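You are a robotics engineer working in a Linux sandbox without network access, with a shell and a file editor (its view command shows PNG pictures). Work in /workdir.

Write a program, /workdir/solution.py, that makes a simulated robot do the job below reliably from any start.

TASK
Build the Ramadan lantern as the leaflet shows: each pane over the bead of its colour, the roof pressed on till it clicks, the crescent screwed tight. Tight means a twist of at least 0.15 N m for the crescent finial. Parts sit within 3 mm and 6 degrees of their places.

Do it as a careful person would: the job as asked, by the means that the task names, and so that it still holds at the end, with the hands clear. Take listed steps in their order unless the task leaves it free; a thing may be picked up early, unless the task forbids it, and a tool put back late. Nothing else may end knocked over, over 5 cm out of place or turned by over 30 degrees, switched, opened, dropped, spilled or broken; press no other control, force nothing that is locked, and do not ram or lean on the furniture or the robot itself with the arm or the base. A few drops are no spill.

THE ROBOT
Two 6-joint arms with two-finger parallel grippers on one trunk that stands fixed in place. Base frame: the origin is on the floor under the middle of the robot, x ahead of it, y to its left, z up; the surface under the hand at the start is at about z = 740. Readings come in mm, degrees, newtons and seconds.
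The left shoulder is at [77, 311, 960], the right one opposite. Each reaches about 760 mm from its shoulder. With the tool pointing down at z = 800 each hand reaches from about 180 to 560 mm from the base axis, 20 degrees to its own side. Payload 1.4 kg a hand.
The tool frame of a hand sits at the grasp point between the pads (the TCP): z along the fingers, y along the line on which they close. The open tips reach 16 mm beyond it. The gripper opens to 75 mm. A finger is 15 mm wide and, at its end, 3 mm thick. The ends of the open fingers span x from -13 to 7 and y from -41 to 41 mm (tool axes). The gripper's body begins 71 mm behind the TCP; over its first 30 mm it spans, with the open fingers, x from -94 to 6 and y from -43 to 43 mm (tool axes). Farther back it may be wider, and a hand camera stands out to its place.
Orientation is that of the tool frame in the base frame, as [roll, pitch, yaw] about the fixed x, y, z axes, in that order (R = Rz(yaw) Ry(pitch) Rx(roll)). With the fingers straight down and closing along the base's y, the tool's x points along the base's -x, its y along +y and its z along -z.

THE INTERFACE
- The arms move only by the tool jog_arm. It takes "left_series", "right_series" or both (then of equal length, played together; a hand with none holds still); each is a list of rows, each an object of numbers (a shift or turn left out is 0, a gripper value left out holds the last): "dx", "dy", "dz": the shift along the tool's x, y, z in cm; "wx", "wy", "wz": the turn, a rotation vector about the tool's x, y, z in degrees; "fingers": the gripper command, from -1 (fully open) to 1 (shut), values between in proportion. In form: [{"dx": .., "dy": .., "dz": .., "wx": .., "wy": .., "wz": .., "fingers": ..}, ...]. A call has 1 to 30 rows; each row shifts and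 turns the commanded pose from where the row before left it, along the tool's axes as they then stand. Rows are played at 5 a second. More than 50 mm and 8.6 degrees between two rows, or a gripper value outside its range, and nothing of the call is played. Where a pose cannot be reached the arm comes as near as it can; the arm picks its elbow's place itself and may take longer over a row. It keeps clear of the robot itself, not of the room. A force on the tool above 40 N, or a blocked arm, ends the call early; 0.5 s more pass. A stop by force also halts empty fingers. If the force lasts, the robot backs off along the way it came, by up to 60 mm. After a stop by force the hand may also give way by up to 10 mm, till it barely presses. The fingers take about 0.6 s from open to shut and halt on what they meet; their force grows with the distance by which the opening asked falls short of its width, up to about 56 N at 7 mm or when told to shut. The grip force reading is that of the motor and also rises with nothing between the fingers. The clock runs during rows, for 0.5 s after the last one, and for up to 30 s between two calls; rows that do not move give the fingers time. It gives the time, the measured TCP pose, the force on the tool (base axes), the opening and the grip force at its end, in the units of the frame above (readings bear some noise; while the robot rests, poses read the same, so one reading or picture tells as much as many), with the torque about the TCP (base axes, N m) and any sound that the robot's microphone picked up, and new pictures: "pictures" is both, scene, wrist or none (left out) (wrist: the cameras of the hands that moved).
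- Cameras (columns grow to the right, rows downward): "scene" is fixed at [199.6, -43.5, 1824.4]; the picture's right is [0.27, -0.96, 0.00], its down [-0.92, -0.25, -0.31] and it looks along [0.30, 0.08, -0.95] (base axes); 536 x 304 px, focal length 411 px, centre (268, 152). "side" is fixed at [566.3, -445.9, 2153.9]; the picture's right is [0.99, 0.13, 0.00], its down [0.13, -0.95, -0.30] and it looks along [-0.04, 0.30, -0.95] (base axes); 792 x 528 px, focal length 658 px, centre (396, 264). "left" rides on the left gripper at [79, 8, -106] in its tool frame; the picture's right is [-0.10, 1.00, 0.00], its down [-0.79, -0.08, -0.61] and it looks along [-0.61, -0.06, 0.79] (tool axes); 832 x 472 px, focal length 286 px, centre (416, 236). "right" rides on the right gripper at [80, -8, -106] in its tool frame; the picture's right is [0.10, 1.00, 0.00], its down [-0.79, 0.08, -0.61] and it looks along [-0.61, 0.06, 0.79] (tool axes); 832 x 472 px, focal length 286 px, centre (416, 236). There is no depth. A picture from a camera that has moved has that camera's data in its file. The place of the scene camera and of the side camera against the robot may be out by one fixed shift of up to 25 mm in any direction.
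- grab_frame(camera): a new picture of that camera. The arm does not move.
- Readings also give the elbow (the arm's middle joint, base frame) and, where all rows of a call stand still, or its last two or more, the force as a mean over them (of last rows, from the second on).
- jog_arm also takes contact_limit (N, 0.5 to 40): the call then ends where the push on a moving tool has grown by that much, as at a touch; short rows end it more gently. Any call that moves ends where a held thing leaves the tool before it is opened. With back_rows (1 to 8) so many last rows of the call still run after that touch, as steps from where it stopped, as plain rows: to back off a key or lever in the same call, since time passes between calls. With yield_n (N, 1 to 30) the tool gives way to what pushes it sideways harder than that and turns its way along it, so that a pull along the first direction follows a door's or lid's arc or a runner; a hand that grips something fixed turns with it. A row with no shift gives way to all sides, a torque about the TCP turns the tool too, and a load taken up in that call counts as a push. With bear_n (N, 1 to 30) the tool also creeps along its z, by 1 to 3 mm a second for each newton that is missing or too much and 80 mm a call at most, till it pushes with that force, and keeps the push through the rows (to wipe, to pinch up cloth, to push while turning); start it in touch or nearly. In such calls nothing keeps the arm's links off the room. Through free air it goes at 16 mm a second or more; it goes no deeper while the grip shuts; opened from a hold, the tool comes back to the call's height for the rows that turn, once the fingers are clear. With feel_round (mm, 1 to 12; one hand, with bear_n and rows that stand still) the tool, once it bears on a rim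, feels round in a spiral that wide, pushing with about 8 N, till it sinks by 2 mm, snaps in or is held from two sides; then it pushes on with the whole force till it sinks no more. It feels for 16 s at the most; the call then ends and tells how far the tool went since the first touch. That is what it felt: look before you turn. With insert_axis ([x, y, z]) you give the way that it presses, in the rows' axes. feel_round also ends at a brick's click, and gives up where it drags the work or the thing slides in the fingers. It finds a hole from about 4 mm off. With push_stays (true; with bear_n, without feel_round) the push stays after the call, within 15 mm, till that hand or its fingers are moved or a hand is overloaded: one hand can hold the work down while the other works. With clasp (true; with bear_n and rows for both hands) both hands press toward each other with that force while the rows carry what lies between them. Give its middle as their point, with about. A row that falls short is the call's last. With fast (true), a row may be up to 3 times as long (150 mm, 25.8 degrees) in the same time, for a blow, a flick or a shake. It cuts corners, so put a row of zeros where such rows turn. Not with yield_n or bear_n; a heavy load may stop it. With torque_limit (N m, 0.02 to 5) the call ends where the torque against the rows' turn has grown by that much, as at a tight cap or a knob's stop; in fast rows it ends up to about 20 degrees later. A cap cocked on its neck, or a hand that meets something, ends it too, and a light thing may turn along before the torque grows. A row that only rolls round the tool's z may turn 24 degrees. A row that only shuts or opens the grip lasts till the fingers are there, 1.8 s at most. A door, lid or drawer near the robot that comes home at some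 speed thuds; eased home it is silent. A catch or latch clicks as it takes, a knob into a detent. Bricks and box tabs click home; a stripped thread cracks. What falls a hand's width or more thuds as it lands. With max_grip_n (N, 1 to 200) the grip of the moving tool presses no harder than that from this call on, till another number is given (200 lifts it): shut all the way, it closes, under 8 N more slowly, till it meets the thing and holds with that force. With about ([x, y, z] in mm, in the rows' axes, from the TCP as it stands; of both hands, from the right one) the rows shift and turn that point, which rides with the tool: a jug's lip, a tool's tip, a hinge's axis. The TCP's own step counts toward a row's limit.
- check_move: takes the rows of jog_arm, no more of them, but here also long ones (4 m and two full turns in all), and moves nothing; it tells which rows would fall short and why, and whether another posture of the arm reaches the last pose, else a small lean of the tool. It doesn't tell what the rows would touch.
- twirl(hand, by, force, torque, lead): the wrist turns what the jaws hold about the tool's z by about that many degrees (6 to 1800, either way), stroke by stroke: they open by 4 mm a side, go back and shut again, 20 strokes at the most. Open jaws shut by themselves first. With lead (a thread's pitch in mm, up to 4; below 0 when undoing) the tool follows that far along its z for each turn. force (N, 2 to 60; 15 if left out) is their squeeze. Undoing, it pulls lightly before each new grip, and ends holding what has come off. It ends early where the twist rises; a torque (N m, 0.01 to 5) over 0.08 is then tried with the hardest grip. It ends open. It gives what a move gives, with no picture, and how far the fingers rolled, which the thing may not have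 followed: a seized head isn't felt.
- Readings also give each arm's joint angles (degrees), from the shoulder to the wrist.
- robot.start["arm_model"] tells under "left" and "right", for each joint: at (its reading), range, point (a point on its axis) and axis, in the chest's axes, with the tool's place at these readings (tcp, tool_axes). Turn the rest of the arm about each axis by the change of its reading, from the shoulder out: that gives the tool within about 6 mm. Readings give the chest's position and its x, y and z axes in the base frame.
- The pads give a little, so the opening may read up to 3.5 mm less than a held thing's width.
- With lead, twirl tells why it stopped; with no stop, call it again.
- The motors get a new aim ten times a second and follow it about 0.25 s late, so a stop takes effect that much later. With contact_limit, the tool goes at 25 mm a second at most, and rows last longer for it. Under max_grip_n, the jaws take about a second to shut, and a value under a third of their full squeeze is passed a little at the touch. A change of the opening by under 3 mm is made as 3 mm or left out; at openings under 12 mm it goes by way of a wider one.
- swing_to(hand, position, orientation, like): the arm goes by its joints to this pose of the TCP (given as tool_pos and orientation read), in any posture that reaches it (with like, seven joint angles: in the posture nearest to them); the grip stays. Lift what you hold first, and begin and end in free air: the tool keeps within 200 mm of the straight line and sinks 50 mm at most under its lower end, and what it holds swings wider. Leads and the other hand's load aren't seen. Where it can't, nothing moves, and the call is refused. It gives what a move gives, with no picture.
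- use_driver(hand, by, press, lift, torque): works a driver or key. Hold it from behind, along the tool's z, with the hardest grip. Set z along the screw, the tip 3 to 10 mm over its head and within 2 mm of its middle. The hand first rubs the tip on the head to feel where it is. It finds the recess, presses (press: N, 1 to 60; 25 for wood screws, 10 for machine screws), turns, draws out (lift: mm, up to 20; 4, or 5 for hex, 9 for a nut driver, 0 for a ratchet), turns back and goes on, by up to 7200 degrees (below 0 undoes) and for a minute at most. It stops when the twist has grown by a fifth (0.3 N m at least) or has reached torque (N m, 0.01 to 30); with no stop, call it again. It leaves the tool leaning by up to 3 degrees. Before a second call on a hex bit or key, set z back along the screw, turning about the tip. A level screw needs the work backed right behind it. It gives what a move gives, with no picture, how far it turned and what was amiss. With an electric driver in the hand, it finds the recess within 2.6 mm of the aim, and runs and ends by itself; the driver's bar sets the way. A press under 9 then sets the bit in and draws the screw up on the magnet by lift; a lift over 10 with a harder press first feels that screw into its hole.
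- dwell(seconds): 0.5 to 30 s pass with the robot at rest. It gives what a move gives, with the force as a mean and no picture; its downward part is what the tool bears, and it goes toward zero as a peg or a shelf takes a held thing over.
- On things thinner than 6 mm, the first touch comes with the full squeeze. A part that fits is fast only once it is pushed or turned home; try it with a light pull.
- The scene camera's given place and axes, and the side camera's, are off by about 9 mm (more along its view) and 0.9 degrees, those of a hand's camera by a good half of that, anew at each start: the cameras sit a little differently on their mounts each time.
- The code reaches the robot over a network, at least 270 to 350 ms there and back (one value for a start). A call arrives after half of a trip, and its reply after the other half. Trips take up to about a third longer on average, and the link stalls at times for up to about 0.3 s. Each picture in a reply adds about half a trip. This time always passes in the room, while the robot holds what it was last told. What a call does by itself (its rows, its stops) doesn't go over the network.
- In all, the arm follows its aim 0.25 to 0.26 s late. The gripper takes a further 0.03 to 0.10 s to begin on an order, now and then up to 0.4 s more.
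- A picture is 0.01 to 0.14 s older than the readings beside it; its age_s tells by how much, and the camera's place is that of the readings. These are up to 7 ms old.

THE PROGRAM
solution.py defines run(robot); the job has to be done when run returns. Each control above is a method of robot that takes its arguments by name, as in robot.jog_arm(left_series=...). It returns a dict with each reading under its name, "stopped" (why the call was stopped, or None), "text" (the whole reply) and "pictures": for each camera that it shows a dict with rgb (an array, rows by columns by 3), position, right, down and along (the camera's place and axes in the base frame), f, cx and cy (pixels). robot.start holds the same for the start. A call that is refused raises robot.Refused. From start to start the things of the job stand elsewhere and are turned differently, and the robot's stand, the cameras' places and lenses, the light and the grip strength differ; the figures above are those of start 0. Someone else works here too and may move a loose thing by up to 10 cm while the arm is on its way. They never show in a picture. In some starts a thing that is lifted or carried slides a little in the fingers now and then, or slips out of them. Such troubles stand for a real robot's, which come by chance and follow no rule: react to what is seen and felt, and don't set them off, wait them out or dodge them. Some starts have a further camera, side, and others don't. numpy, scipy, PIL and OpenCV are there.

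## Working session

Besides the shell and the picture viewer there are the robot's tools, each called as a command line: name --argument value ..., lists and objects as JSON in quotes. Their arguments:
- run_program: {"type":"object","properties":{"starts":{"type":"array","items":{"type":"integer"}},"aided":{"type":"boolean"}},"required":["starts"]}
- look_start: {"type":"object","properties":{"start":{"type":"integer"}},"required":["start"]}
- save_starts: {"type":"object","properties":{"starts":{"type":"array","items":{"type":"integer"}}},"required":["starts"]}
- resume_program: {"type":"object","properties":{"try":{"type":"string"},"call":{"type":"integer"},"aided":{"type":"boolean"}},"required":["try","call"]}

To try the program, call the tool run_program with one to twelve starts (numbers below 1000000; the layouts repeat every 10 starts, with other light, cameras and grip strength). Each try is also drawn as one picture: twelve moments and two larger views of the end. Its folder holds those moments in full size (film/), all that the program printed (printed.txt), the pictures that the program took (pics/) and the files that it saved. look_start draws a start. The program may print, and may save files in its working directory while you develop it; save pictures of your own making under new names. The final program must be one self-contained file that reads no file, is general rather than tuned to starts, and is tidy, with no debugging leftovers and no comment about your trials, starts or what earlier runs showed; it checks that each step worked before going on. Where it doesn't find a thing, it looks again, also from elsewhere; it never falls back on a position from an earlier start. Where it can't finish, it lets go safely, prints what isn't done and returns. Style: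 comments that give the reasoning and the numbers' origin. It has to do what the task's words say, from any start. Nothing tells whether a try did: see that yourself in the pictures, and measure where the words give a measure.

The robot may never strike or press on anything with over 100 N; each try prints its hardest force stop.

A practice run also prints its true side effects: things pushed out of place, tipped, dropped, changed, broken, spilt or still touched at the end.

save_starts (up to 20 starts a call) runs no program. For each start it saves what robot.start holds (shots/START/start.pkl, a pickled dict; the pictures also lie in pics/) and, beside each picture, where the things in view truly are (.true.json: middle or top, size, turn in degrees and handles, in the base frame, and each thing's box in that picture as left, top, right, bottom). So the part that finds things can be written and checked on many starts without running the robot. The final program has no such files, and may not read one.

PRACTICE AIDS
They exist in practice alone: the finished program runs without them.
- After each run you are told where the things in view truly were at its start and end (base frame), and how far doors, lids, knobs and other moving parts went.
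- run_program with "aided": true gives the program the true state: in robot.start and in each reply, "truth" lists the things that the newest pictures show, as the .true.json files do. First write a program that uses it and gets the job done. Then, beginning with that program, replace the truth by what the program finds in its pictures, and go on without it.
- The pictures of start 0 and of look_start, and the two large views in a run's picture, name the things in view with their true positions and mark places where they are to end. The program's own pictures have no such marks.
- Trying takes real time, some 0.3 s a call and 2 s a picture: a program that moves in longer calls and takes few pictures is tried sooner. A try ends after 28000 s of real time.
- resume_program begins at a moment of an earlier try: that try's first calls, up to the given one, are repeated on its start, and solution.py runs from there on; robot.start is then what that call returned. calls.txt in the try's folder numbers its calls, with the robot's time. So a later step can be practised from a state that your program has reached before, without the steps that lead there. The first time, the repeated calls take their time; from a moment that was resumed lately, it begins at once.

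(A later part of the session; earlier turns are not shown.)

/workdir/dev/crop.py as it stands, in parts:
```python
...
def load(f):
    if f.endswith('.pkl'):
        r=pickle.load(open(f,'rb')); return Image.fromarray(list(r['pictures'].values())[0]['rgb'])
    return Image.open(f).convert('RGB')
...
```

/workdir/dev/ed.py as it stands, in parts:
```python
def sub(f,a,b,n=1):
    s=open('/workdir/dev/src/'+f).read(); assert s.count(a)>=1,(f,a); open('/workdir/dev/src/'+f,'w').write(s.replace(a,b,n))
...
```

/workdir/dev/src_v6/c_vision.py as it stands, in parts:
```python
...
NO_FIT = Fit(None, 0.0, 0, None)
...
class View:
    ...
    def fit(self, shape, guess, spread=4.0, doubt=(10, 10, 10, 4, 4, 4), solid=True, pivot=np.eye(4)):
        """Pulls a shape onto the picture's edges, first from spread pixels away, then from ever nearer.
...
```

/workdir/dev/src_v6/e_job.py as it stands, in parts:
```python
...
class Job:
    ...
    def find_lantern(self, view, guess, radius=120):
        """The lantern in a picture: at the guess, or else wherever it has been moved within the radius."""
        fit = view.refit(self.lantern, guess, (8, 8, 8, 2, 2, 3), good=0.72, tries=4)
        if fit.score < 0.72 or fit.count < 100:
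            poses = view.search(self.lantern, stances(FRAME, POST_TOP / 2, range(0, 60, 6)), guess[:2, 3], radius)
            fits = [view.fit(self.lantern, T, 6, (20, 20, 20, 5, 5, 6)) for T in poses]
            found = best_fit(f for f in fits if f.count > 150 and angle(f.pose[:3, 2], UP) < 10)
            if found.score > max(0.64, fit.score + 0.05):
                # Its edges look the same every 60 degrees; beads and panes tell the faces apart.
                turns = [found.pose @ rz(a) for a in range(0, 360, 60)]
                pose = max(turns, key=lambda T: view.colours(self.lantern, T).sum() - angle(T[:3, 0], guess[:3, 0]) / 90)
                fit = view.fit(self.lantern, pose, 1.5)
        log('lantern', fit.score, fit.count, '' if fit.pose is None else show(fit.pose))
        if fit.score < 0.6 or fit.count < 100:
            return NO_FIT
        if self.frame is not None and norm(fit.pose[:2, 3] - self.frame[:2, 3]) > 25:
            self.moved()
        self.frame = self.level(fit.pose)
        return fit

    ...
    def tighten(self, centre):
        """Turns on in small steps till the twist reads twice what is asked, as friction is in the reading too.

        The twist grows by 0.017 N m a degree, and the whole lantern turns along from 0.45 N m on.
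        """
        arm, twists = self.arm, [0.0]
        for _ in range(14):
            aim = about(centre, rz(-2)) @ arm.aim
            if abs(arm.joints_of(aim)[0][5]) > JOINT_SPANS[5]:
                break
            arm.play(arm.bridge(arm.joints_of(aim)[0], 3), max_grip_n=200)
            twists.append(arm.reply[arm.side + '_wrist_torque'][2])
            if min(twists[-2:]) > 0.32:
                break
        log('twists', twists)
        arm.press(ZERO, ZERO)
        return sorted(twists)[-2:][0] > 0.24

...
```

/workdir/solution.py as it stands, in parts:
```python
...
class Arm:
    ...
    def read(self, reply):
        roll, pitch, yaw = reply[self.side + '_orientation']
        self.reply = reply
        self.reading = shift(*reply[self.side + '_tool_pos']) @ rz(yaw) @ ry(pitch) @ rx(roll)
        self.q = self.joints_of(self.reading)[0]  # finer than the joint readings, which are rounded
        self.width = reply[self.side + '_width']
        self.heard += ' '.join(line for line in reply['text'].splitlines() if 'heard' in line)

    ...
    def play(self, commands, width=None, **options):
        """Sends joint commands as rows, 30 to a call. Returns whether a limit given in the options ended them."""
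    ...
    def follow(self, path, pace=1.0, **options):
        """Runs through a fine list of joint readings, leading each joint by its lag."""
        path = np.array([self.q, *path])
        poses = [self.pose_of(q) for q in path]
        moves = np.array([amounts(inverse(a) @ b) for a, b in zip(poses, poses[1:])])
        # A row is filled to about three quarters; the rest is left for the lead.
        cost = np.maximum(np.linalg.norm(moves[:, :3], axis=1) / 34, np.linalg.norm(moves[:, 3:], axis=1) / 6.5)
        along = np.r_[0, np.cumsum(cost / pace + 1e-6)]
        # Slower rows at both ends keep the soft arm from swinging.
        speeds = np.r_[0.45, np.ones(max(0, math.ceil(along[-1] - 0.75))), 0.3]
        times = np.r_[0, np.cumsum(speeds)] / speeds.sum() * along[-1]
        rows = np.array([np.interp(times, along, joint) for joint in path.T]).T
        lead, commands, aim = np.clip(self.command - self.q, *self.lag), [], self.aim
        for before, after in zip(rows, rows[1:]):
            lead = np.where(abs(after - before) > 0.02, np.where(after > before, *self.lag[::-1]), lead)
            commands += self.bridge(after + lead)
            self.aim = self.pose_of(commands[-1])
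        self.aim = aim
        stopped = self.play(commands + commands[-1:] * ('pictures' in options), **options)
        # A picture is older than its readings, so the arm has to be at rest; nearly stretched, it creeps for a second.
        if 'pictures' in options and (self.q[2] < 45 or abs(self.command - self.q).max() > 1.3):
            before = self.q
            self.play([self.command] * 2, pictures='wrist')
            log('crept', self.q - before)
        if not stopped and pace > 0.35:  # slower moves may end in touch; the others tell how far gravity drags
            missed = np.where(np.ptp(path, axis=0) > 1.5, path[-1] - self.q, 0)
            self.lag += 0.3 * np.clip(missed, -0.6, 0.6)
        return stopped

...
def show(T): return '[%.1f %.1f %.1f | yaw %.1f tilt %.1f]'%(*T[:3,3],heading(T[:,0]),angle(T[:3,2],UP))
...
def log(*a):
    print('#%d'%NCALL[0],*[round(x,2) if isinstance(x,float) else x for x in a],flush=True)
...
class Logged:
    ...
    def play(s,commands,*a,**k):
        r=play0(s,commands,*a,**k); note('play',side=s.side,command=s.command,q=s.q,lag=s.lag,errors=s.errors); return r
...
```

```bash
cd /workdir/dev; cat tools.py; cat x_drop.py x_d1.py x_res.py x_st.py ed.py; cat ov.py; cat lib.py
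```

```text
def overlay(view,things,box=None,sc=3,solid=True):
    E=[view.edges(s,T,solid=solid)[1:3] for s,T in things]; U=np.concatenate([e[0] for e in E])
    if box is None: box=(*np.maximum(U.min(0)-15,0).astype(int),*(U.max(0)+15).astype(int)) if len(U) else (0,0,832,472)
    img=cv2.resize((255*(view.rgb[box[1]:box[3],box[0]:box[2]]/255.)**.7).astype(np.uint8),None,fx=sc,fy=sc,interpolation=cv2.INTER_CUBIC)
    for (u,n),col in zip(E,[(0,255,255),(255,0,255),(255,255,255),(0,255,0)]*9):
        for a,b in zip(u,n):
            q=(a-box[:2]+.5)*sc-.5; t=np.array([b[1],-b[0]])*1.5
            cv2.line(img,tuple(((q-t)*16).astype(int)),tuple(((q+t)*16).astype(int)),col,1,cv2.LINE_AA,4)
    return img
def sheet(ims,nc,out):
    w=max(i.shape[1] for i in ims); h=max(i.shape[0] for i in ims); W=np.zeros((h*((len(ims)+nc-1)//nc),w*nc,3),np.uint8)
    for k,i in enumerate(ims): W[(k//nc)*h:(k//nc)*h+i.shape[0],(k%nc)*w:(k%nc)*w+i.shape[1]]=i
    cv2.imwrite(out,W[...,::-1])
class FakeRobot:
    def __init__(s,rep): s.start=rep
def arm_of(rep,side=None):
    if isinstance(rep,str): rep=pickle.load(open(rep,'rb'))
    return Arm(FakeRobot(rep),side or list(rep['pictures'])[0])
def truth(rep,name): return [t for t in rep.get('truth',[]) if name in t['name']]
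def tpose(t): return shift(*t['centre'])@rz(t['yaw'])@rx(t['tilt'])@shift(0,0,-t['size'][2]/2)
def show(T): return '[%.1f %.1f %.1f | yaw %.1f tilt %.1f]'%(*T[:3,3],heading(T[:,0]),angle(T[:3,2],UP))
# ---- run-time logging
KNOWN=set(); NCALL=[0]
def log(*a):
    print('#%d'%NCALL[0],*[round(x,2) if isinstance(x,float) else x for x in a],flush=True)
def note(kind,**k):
    with open('log.pkl','ab') as f: pickle.dump(dict(kind=kind,call=NCALL[0],**k),f)
class Logged:
    def __init__(s,robot): s.r=robot; s.start=robot.start; s.Refused=robot.Refused; s.truth={}; s.keep(robot.start)
    def keep(s,rep):
        if rep.get('truth'): s.truth=rep['truth']
    def __getattr__(s,name):
        def call(**k):
            rep=getattr(s.r,name)(**k); NCALL[0]+=1; s.keep(rep)
            note('call',name=name,args=k,rep={a:b for a,b in rep.items() if a!='pictures'})
            if rep.get('stopped'): log('STOP',rep['stopped'])
            extra=[l for l in rep['text'].split('\n') if not l.startswith(('time','left_','right_','chest','truth')) and l.strip() and 'picture' not in l and 'joints allow' not in l and l!='taken' and 'head pan' not in l and 'stops so far' not in l]
            if extra and not rep.get('stopped'): log('TEXT',' / '.join(extra)[:300])
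            return rep
        return call
def instrument():
    fit0=View.fit; play0=Arm.play; view0=Arm.view
    def view(s):
        v=view0(s); v.tag=(NCALL[0],s.side,s.width,s.tool); cv2.imwrite('v%03d_%s.png'%v.tag[:2],v.rgb[...,::-1],[16,1]); return v
    def fit(s,shape,guess,*a,**k):
        f=fit0(s,shape,guess,*a,**k)
        key=(shape.name,len(shape.marks),len(shape.solids),float(shape.limbs.sum()))
        if key not in KNOWN: KNOWN.add(key); note('shape',key=key,data=shape.__dict__)
        if f.pose is not None: note('fit',shape=key,name=shape.name,tag=getattr(s,'tag',None),camera=s.camera,f=s.f,guess=guess,pose=f.pose,score=f.score,count=f.count,info=f.info,caller=sys._getframe(1).f_code.co_name)
        return f
    def play(s,commands,*a,**k):
        r=play0(s,commands,*a,**k); note('play',side=s.side,command=s.command,q=s.q,lag=s.lag,errors=s.errors); return r
    View.fit=fit; Arm.play=play; Arm.view=view
def save_state(job,name,**more):
    st=dict(call=NCALL[0],job={k:v for k,v in job.__dict__.items() if k not in('left','right','lantern','robot','arm','spilt','neighbours')},side=job.arm.side,lantern=job.lantern.__dict__,more=more,
            arms={a.side:{k:v for k,v in a.__dict__.items() if k not in('robot','reply','part','job')} for a in (job.left,job.right)})
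    pickle.dump(st,open('state_%s.pkl'%name,'wb')); log('STATE',name)
def load_state(job,path):
    st=pickle.load(open(path,'rb')); job.__dict__.update(st['job']); job.lantern=copy.copy(FRAME); job.lantern.__dict__=st['lantern']; NCALL[0]=st['call']; job.arm=getattr(job,st['side'])
    for a in (job.left,job.right): a.__dict__.update(st['arms'][a.side])
    return st['more']
def records(run):
    out=[]
    with open('/workdir/runs/%s/log.pkl'%run,'rb') as f:
        while True:
            try: out.append(pickle.load(f))
            except EOFError: return out

def tfit(job,arm,R,name,shape,pick=None,T=None):
    """look at a thing known from the truth and fit it"""
    if T is None:
        ts=[t for t in R.start['truth']+list(R.truth) if name in t['name'] and 'board' not in t['name']]
        t=pick(ts) if pick else ts[-1]; T=tpose(t)
    c=apply(T,shape.middle)
    P=[outlook(c,d,heading(c-arm.base),e) for d in (250,300,350) for e in (55,45)]
    job.travel(arm,[p for p in P if arm.room(p)>10 and p[2,3]>920][0],job.safe,width=10,pictures='wrist')
    v=arm.view(); C=v.search(shape,[shift(0,0,T[2,3])@shift(*-T[:3,3])@T],T[:2,3],0,keep=1)
    f=v.fit(shape,C[0],5); log(name,f.score,f.count,show(f.pose),show(T)); return f.pose
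def first(run,name): 
    import json
    return tpose([t for t in json.load(open('/workdir/shots/%d/pics/000_scene.true.json'%(run%10)))['things'] if name in t['name'] and 'board' not in t['name']][0])

def view_of(run,r):
    """the View of a logged fit"""
    n,side,width,tool=r['tag']; rgb=cv2.imread('/workdir/runs/%s/v%03d_%s.png'%(run,n,side))[...,::-1].copy()
    v=View(dict(rgb=rgb,f=r['f'],cx=416,cy=236),r['camera'],colour_cast(rgb)); v.blockers.append((hand_shape(width),tool)); v.tag=r['tag']; return v
def watch_paths():
    j0=Job.__init__; f0=Arm.follow
    def init(job,robot): j0(job,robot); job.left.job=job.right.job=job
    def follow(arm,path,*a,**k):
        job=arm.__dict__.get('job')
        if job is not None and job.frame is not None and len(path)>30 and 'torque_limit' not in k and len(path)<40:
            g=[job.gap(arm.true_pose(q),arm.points()) for q in [arm.q,*path]]
            if min(g)<min(g[0],g[-1],8)-2: log('NEAR',min(g),int(np.argmin(g)),g[0],g[-1])
        return f0(arm,path,*a,**k)
    Job.__init__=init; Arm.follow=follow
# dev: the program lets parts fall on purpose, to practise getting them back
def inject(job_cls,robot):
    rng=np.random.default_rng(int(abs(robot.start['left_tool_pos'][0]*1000+robot.start['right_ft_force'][0]*100+robot.start['pictures']['left']['rgb'].sum()))%2**31)
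    todo=dict(DROPS); h0=job_cls.hover; m1=job_cls.mount
    def hover(job,part,seat):
        n=part.shape.name
        if todo.get(n,0)>0:
            todo[n]-=1; arm=job.arm; mode=rng.choice(MODES)
            if mode>0:
                over=higher(job.frame@seat,part.entry-seat[2,3]+HOVER)@inverse(arm.held)
                a=job.raised(arm.tool,TABLE+max(130,job.top)+18); 
                if mode==1: arm.go(a)
                else:
                    f=rng.uniform(.15,.62); b=job.raised(shift(*(f*(over-a)[:2,3]))@a,TABLE+max(130,job.top)+18); arm.go(a,b)
            log('DROP',n,mode,show(arm.tool)); arm.hold(width=part.opening); arm.robot.dwell(seconds=2); arm.width=0; arm.part=None; job.last_place=arm.tool[:2,3]
            raise Failed('dropped on purpose')
        return h0(job,part,seat)
    def mount(job,part,seats):
        try: return m1(job,part,seats)
        except Lost as e:
            log('LOST',part.shape.name,e); job.clear_away(); 
            if part in (ROOF_PART,DOME_PART,FINIAL_PART): raise
            seats.pop(0)
    job_cls.hover=hover; job_cls.mount=mount
_run2=_run
def _run(R):
    inject(Job,R); _run2(R)
DROPS={'candle':1,'red pane':1,'green pane':1,'blue pane':1,'roof':1,'dome':1,'finial':1}; MODES=[0,1,2,2]
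Job.screw_tight=lambda job: None
def RESUME(R):
    job=Job(R); more=load_state(job,STATE)
    P={p.shape.name:p for p in (CANDLE_PART,ROOF_PART,DOME_PART,FINIAL_PART,*PANE_PARTS.values())}
    rest=[(ROOF_PART,[shift(0,0,ROOF_SEAT)]),(DOME_PART,[shift(0,0,DOME_SEAT)]),(FINIAL_PART,[shift(0,0,FINIAL_START)])]
    found=more.get('found')
    if 'screw' not in STATE:
        k=int(STATE[-5])
        for part,seats in (rest[k-7:] if k>=7 else [(P[more['part']],more['seats'])]):
            while seats: found=job.mount(part,seats)
    if 'screw' in STATE or k>=7: job.screw_tight()
    job.park(); print('done')
STATE='/workdir/runs/024_start114/state_9.pkl'
def sub(f,a,b,n=1):
    s=open('/workdir/dev/src/'+f).read(); assert s.count(a)>=1,(f,a); open('/workdir/dev/src/'+f,'w').write(s.replace(a,b,n))
def cut(f,a,b,new):
    s=open('/workdir/dev/src/'+f).read(); i=s.index(a); j=s.index(b,i); open('/workdir/dev/src/'+f,'w').write(s[:i]+new+s[j:])
A,B,C,D,J='a_geometry.py','b_shapes.py','c_vision.py','d_arm.py','e_job.py'
# ov.py run scale ncol call[,call..] [name filter]: overlays of the last fit of each (call, shape)
from lib import *
run,sc,nc=sys.argv[1],float(sys.argv[2]),int(sys.argv[3]); calls=[int(c) for c in sys.argv[4].split(',')]; flt=sys.argv[5] if len(sys.argv)>5 else ''
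R=records(run); ims=[]
def shape_of(r):
    if r.get('shape'): s=copy.copy(FRAME); s.__dict__=shapes[r['shape']]; return s
    return {s.name:s for s in (FRAME,ROOF,DOME,FINIAL,CANDLE,*PANES.values())}[r['name']]
shapes={r['key']:r['data'] for r in R if r['kind']=='shape'}
for c in calls:
    F=[r for r in R if r['kind']=='fit' and r['call']==c and r['name']!='hand' and flt in r['name']]; best={}
    for r in F:
        if r['name'] not in best or r['score']>=best[r['name']]['score']-.02: best[r['name']]=r
    if not best: continue
    for r in best.values(): print(c,r['name'],r['caller'],round(r['score'],2),r['count'],show(r['pose']))
    im=overlay(view_of(run,F[-1]),[(shape_of(r),r['pose']) for r in best.values()],sc=sc); cv2.putText(im,str(c),(3,14),0,.5,(255,255,255)); ims.append(im)
sheet(ims,nc,'../pics/m.png')
import glob as _g, os as _o, pickle, time, sys
for _f in sorted(_g.glob('/workdir/dev/src/[a-e]_*.py')): exec(compile(open(_f).read(),_f,'exec'))
np.set_printoptions(precision=2,suppress=True,linewidth=200)
exec(open('/workdir/dev/tools.py').read())
```

```bash
cd /workdir/dev; cat > strip.py <<'EOF'
# strip.py: src -> ../solution.py without the log() statements
import ast,glob
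src=''.join(open(f).read() for f in sorted(glob.glob('/workdir/dev/src/[a-e]_*.py')))
drop=set()
for n in ast.walk(ast.parse(src)):
    if isinstance(n,ast.Expr) and isinstance(n.value,ast.Call) and getattr(n.value.func,'id','')=='log': drop|=set(range(n.lineno,n.end_lineno+1))
out=''.join(l for i,l in enumerate(src.splitlines(True),1) if i not in drop)
assert 'show(' not in out and ' log(' not in out
open('/workdir/solution.py','w').write(out); compile(out,'s','exec'); print(len(out.splitlines()),'lines; longest',max(map(len,out.splitlines())))
EOF
python - <<'EOF'
from ed import *
sub(D,"""            before = self.q
            self.play([self.command] * 2, pictures='wrist')
            log('crept', self.q - before)
""","""            self.play([self.command] * 2, pictures='wrist')
""")
EOF
grep -n "lantern\b.*0\.\|aside\|not where" ../runs/033_start141/out.txt | sed -n '/aside/,$p' | head -70; python -m pyflakes --version; python -m pylint --version; ls ../runs | tail -20
```

```text
234:#298 aside 98.97 [-82.01  37.08   3.  ]
236:#299 lantern 0.9 154 [311.9 5.0 740.7 | yaw 35.7 tilt 0.5]
237:#299 aside 130.97 [ 82.01 -37.08   3.  ]
239:#300 lantern 0.92 190 [311.9 2.5 739.5 | yaw 35.5 tilt 0.2]
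258:#320 lantern 0.95 202 [314.4 3.1 739.7 | yaw 35.3 tilt 0.6]
283:#356 lantern 0.96 183 [312.9 3.7 740.7 | yaw 36.0 tilt 0.1]
298:#372 aside 43.93 [-15.73 -36.78   3.  ]
301:#374 lantern 0.94 59 [314.7 1.5 738.5 | yaw 36.0 tilt 0.7]
302:#374 aside 82.96 [64.34 -9.22  3.  ]
304:#375 lantern 0.81 91 [319.6 0.9 738.0 | yaw 36.1 tilt 1.3]
307:#377 lantern 0.94 663 [310.3 1.4 737.8 | yaw 35.5 tilt 0.6]
308:finial: the lantern is not where it was; trying again
312:#381 aside 36.93 [ -6.32 -39.5    3.  ]
314:#382 lantern 0.91 61 [315.5 1.0 738.5 | yaw 35.5 tilt 0.8]
315:#382 aside 42.93 [ 37.8  -13.08   3.  ]
317:#383 lantern 0.87 81 [319.7 0.9 738.6 | yaw 35.6 tilt 1.2]
320:#385 lantern 0.94 663 [308.7 2.4 737.9 | yaw 35.8 tilt 0.5]
321:finial: the lantern is not where it was; trying again
324:#388 aside 40.93 [ -6.54 -39.46   3.  ]
326:#389 lantern 0.9 61 [315.2 1.4 738.6 | yaw 36.5 tilt 0.7]
327:#389 aside 54.93 [39.81  3.9   3.  ]
330:#391 lantern 0.89 68 [316.8 1.6 738.6 | yaw 35.9 tilt 0.7]
333:#393 lantern 0.94 663 [308.8 2.4 737.8 | yaw 35.8 tilt 0.5]
334:finial: the lantern is not where it was; trying again
337:#396 aside 38.93 [ -6.53 -39.46   3.  ]
339:#397 lantern 0.94 59 [315.1 1.3 738.7 | yaw 36.5 tilt 0.7]
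340:#397 aside 44.93 [39.81  3.9   3.  ]
342:#398 lantern 0.77 67 [313.3 6.4 739.6 | yaw 36.5 tilt 0.5]
345:#400 lantern 0.94 663 [308.7 2.3 737.6 | yaw 35.9 tilt 0.5]
346:finial: the lantern is not where it was; trying again
349:#403 aside 38.93 [ -6.13 -39.53   3.  ]
351:#404 lantern 0.92 60 [315.3 1.3 738.7 | yaw 36.5 tilt 0.7]
352:#404 aside 48.96 [64.62  7.01  3.  ]
355:#406 lantern 0.74 134 [318.7 -0.5 738.2 | yaw 35.9 tilt 1.3]
367:#421 lantern 0.94 119 [314.2 3.8 739.4 | yaw 36.0 tilt 0.4]
371:#422 lantern 0.94 146 [314.8 3.2 739.6 | yaw 35.8 tilt 0.6]
393:#537 lantern 0.93 122 [315.5 2.1 739.4 | yaw 34.7 tilt 0.4]
028_start138
028_start139
032_start134
032_start140
032_start141
032_start142
032_start143
032_start144
032_start145
032_start146
032_start147
032_start148
032_start149
032_start150
033_start134
033_start141
033_start142
033_start145
033_start146
033_start149
python3.13: No module named pyflakes
python3.13: No module named pylint
```

```bash
cd /workdir/runs; grep -h "twists" 03[0-3]*/out.txt | cut -c1-250
```

```text
#462 twists [0.0, 0.2, 0.13, 0.22, 0.25, 0.27, 0.34, 0.32, 0.33, 0.47]
#463 twists [0.0, 0.02, 0.03, 0.02, 0.04, 0.07, 0.03, 0.04, 0.03, 0.05, 0.0, 0.03, 0.03, -0.02, 0.03]
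#533 twists [0.0, 0.18, 0.22, 0.23, 0.27, 0.27, 0.35, 0.32, 0.38, 0.41]
#460 twists [0.0, 0.06, 0.07, 0.07, 0.04, 0.02, 0.1, 0.04, 0.03, 0.04, 0.08, 0.02, 0.07, 0.03, 0.02]
#492 twists [0.0, 0.03, -0.01, 0.04, 0.04, 0.04, 0.02, 0.06, 0.04, 0.04, 0.04, 0.06, 0.05, 0.05, 0.04]
#515 twists [0.0, 0.19, 0.18, 0.17, 0.22, 0.22, 0.24, 0.26, 0.33, 0.28, 0.37, 0.38]
#473 twists [0.0, 0.16, 0.18, 0.23, 0.23, 0.27, 0.35, 0.31, 0.37, 0.37]
#450 twists [0.0, 0.13, 0.26, 0.26, 0.26, 0.26, 0.29, 0.31, 0.36, 0.42]
#492 twists [0.0, 0.12, 0.19, 0.17, 0.23, 0.23, 0.29, 0.27, 0.31, 0.38, 0.39]
```

```bash
cd /workdir/dev; python - <<'EOF'
from ed import *
sub(J,"""        if fit.score < 0.6 or fit.count < 100:
            return NO_FIT""","""        if fit.score < (0.6 if fit.count >= 100 else 0.85) or fit.count < 50:  # a few edges have to fit all the better
            return NO_FIT""")
sub(J,"""            if min(twists[-2:]) > 0.32:
                break""","""            if min(twists[-2:]) > 0.32 or (len(twists) > 4 and max(twists) < 0.11):  # tight, or it was a false stop
                break""")
EOF
ls ../shots | tr '\n' ' '; python - <<'EOF'
import json
d=json.load(open('/workdir/shots/200/pics/000_scene.true.json'))
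for t in d['things']: print(t['name'],t.get('centre'),t.get('size'),t.get('box'))
EOF
```

```text
0 1 10 11 12 13 134 14 15 16 17 18 19 2 200 201 202 203 204 205 206 207 208 209 210 211 212 213 214 215 216 217 218 219 220 221 222 223 224 225 226 227 228 229 230 231 232 233 234 235 236 237 238 239 240 241 242 243 244 245 246 247 248 249 250 251 252 253 254 255 256 257 258 27 28 3 37 38 4 47 48 5 57 58 6 67 7 77 8 87 9 97 lantern frame [550.0, 26.0, 804.0] [173.0, 150.0, 128.0] [246, 111, 303, 177]
tall wax candle [460.0, 317.0, 795.0] [20.0, 20.0, 86.0] [156, 137, 170, 151]
red pane [524.0, 326.0, 803.0] [52.0, 4.0, 102.0] [153, 113, 180, 127]
green pane [513.0, 402.0, 803.0] [52.0, 4.0, 102.0] [125, 110, 153, 123]
blue pane [535.0, 251.0, 803.0] [52.0, 4.0, 102.0] [182, 117, 206, 130]
red pane [585.0, 412.0, 803.0] [52.0, 4.0, 102.0] [131, 84, 158, 99]
green pane [607.0, 262.0, 803.0] [52.0, 4.0, 102.0] [187, 91, 211, 106]
blue pane [596.0, 337.0, 803.0] [52.0, 4.0, 102.0] [159, 88, 185, 103]
copper dome [562.0, -397.0, 773.0] [56.0, 56.0, 42.0] [413, 172, 435, 193]
lantern roof [512.0, -251.0, 808.0] [141.0, 122.0, 112.0] [345, 160, 391, 209]
crescent finial [427.0, -448.0, 749.0] [32.0, 24.0, 54.0] [420, 229, 440, 241]
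roof board [493.0, -281.0, 746.0] [260.0, 180.0, 12.0] [329, 162, 424, 231]
pane board [529.0, 327.0, 756.0] [230.0, 200.0, 32.0] [126, 90, 217, 165]
```

```bash
cd /workdir/dev; python - <<'EOF'
import cv2,numpy as np,glob,os
ims=[]
for s in range(200,230):
    p='/workdir/shots/%d/pics/000_side.png'%s
    if os.path.exists(p): ims.append((s,cv2.imread(p)))
print([s for s,_ in ims])
seen={}
for s,im in ims: seen.setdefault(s%10,im)
L=[cv2.putText(cv2.resize(im[120:480,400:792],None,fx=1,fy=1),str(k),(5,20),0,.7,(255,255,255),2) for k,im in sorted(seen.items())]
while len(L)%4: L.append(0*L[0])
cv2.imwrite('../pics/m.png',np.vstack([np.hstack(L[i:i+4]) for i in range(0,len(L),4)]))
EOF
```

```text
[200, 201, 202, 203, 204, 205, 206, 207, 208, 209, 210, 211, 212, 213, 214, 215, 216, 217, 218, 219, 220, 221, 222, 223, 224, 225, 226, 227, 228, 229]
```

View /workdir/pics/m.png

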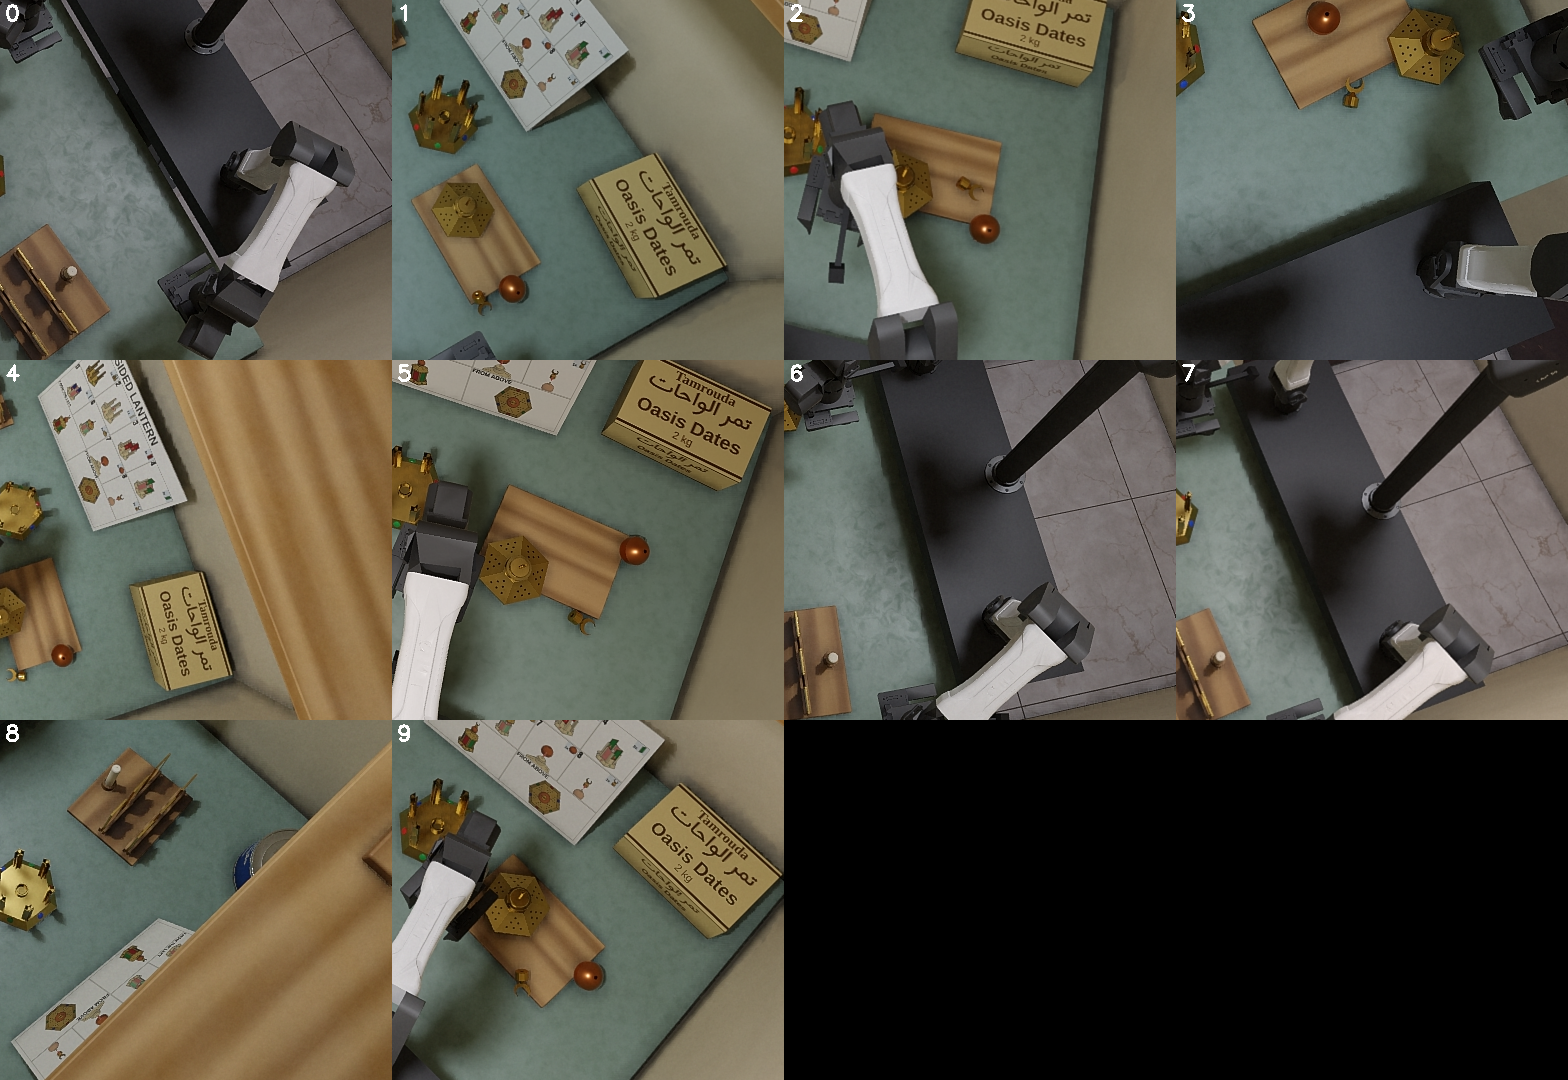

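```bash
cd /workdir/dev; python strip.py; cp ../solution.py clean_v7.py
```

```text
1801 lines; longest 136
```

run_program --starts '[153,158]'

```text
start 153: the program ran to its end; ended at 1397 s after 605 calls; force stops 0; side effects: none; picture: runs/034_start153/film.png
truly, at the start (base frame, mm): lantern frame middle [564.0, -31.0, 804.0], turned -11.0 degrees; tall wax candle middle [406.0, 275.0, 795.0], turned -80.0 degrees; red pane middle [470.0, 286.0, 803.0], turned -80.0 degrees; green pane middle [457.0, 361.0, 803.0], turned -80.0 degrees; blue pane middle [483.0, 212.0, 803.0], turned -80.0 degrees; red pane middle [529.0, 374.0, 803.0], turned -80.0 degrees; green pane middle [555.0, 224.0, 803.0], turned -80.0 degrees; blue pane middle [542.0, 299.0, 803.0], turned -80.0 degrees; copper dome middle [515.0, -321.0, 773.0], turned -173.0 degrees; lantern roof middle [401.0, -477.0, 803.0], turned -64.0 degrees; crescent finial middle [378.0, -323.0, 753.0], turned 56.0 degrees; pane board middle [475.0, 287.0, 756.0], turned -80.0 degrees; roof board middle [485.0, -346.0, 746.0], turned -84.0 degrees
truly, at the end (base frame, mm): lantern frame middle [316.0, 32.0, 804.0], turned -18.0 degrees; tall wax candle middle [316.0, 32.0, 807.0], turned -53.0 degrees; red pane middle [300.0, -17.0, 815.0], turned 162.0 degrees; green pane middle [281.0, 70.0, 815.0], turned -138.0 degrees; blue pane middle [265.0, 22.0, 815.0], turned -78.0 degrees; red pane middle [332.0, 82.0, 815.0], turned 162.0 degrees; green pane middle [351.0, -6.0, 815.0], turned -138.0 degrees; blue pane middle [367.0, 43.0, 815.0], turned -78.0 degrees; copper dome middle [317.0, 32.0, 937.0], turned -112.0 degrees; lantern roof middle [316.0, 32.0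, 916.0], turned 42.0 degrees; crescent finial middle [316.0, 32.0, 985.0], turned -37.0 degrees; pane board middle [475.0, 287.0, 756.0], turned -80.0 degrees; roof board middle [482.0, -345.0, 746.0], turned -84.0 degrees
finial: stopped in row 10 (right hand): the held thing left the tool; the commanded pose is now the measured one; trying again
finial: stopped in row 16 (right hand): the held thing left the tool; the commanded pose is now the measured one; trying again
finial: it lies out of reach; trying again
finial: it lies out of reach; trying again
finial: the arm fell short; trying again
finial: stopped in row 6 (right hand): the held thing left the tool; the commanded pose is now the measured one; trying again
The lantern is built.

start 158: the program ran to its end; ended at 1029 s after 484 calls; force stops 0; side effects: none; picture: runs/034_start158/film.png
truly, at the start (base frame, mm): lantern frame middle [464.0, -145.0, 804.0], turned 147.0 degrees; tall wax candle middle [406.0, 188.0, 795.0], turned -85.0 degrees; red pane middle [471.0, 194.0, 803.0], turned -85.0 degrees; green pane middle [464.0, 269.0, 803.0], turned -85.0 degrees; blue pane middle [478.0, 118.0, 803.0], turned -85.0 degrees; red pane middle [537.0, 276.0, 803.0], turned -85.0 degrees; green pane middle [550.0, 124.0, 803.0], turned -85.0 degrees; blue pane middle [544.0, 200.0, 803.0], turned -85.0 degrees; copper dome middle [549.0, -572.0, 773.0], turned 25.0 degrees; lantern roof middle [436.0, -395.0, 808.0], turned 145.0 degrees; crescent finial middle [576.0, -412.0, 753.0], turned -105.0 degrees; roof board middle [482.0, -452.0, 746.0], turned -95.0 degrees; pane board middle [476.0, 194.0, 756.0], turned -85.0 degrees
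truly, at the end (base frame, mm): lantern frame middle [303.0, 4.0, 804.0], turned 157.0 degrees; tall wax candle middle [303.0, 5.0, 807.0], turned -109.0 degrees; red pane middle [282.0, -43.0, 815.0], turned 156.0 degrees; green pane middle [272.0, 46.0, 815.0], turned -143.0 degrees; blue pane middle [252.0, -2.0, 815.0], turned -82.0 degrees; red pane middle [323.0, 52.0, 815.0], turned 157.0 degrees; green pane middle [335.0, -37.0, 815.0], turned -143.0 degrees; blue pane middle [355.0, 11.0, 815.0], turned -82.0 degrees; copper dome middle [304.0, 5.0, 937.0], turned 90.0 degrees; lantern roof middle [303.0, 4.0, 916.0], turned -143.0 degrees; crescent finial middle [303.0, 4.0, 985.0], turned 53.0 degrees; roof board middle [481.0, -451.0, 746.0], turned -95.0 degrees; pane board middle [476.0, 194.0, 756.0], turned -85.0 degrees
The lantern is built.
```

```bash
cd /workdir/runs/034_start153; ls; ls pics | tail -100 | grep png | tr '\n' ' '; grep -n "left the tool" calls.txt | cut -c1-300; sed -n 395,400p calls.txt | cut -c1-400
```

```text
calls.txt
film
film.png
pics
printed.txt
solution.py
446_right.png 447_right.png 448_right.png 450_left.png 451_left.png 453_left.png 454_left.png 455_left.png 456_left.png 457_left.png 458_left.png 459_left.png 460_left.png 463_right.png 464_right.png 465_right.png 467_right.png 468_right.png 469_right.png 470_right.png 471_right.png 472_right.png 474_right.png 475_right.png 478_right.png 479_right.png 481_right.png 482_right.png 483_right.png 500_right.png 501_right.png 502_right.png 504_right.png 516_right.png 532_right.png 533_right.png 534_right.png 535_right.png 548_right.png 549_right.png 550_right.png 551_right.png 563_right.png 568_right.png 570_left.png 571_left.png 572_left.png 573_left.png 574_left.png 666_left.png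 395 787.3 s jog_arm
396 792.8 s jog_arm
397 798.9 s jog_arm
398 802.8 s jog_arm
399 806.0 s jog_arm
400 809.9 s jog_arm
```

View /workdir/runs/034_start153/film.png

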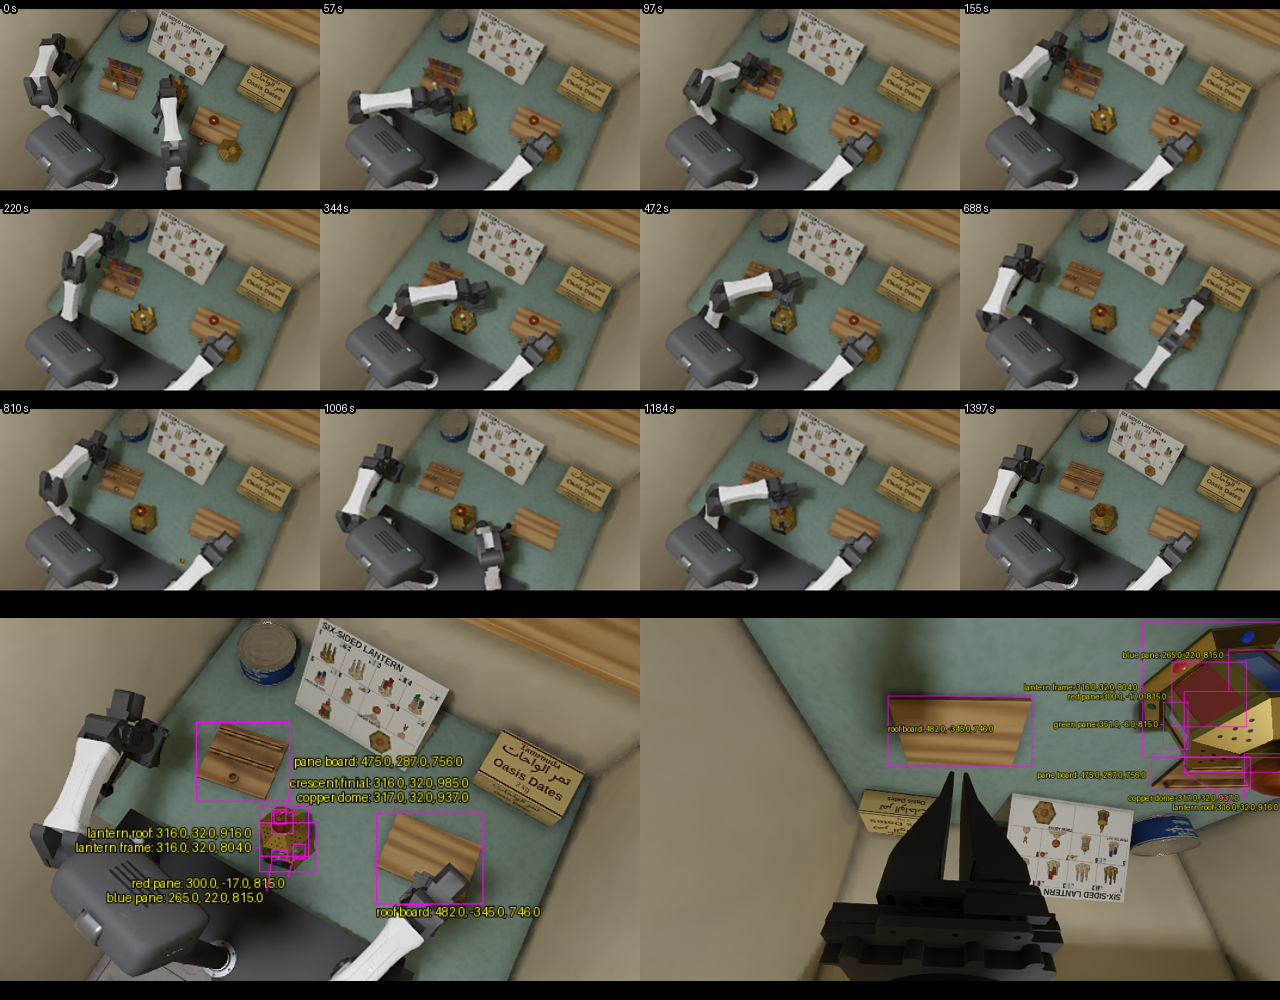

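```bash
cd /workdir/runs/034_start153; ls pics | grep png | awk -F_ '$1>400 && $1<450' | tr '\n' ' '; python - <<'EOF'
import cv2,numpy as np,glob,json
fs=sorted(glob.glob('pics/*_right.png'))
fs=[f for f in fs if 415<int(f[5:8])<570]
ims=[]
for f in fs:
    im=cv2.imread(f); im=(255*(im/255.)**.7).astype(np.uint8)[60:400,216:616]; im=cv2.resize(im,None,fx=.6,fy=.6,interpolation=cv2.INTER_AREA); cv2.putText(im,f[5:8],(3,15),0,.5,(255,255,255)); ims.append(im)
while len(ims)%8: ims.append(0*ims[0])
cv2.imwrite('/workdir/pics/m.png',np.vstack([np.hstack(ims[i:i+8]) for i in range(0,len(ims),8)]))
print(len(ims))
EOF
```

```text
401_right.png 405_right.png 406_right.png 407_right.png 408_right.png 410_right.png 411_right.png 412_right.png 413_right.png 414_right.png 430_right.png 436_right.png 437_right.png 438_right.png 439_right.png 440_right.png 441_right.png 443_right.png 444_right.png 445_right.png 446_right.png 447_right.png 448_right.png 48
```

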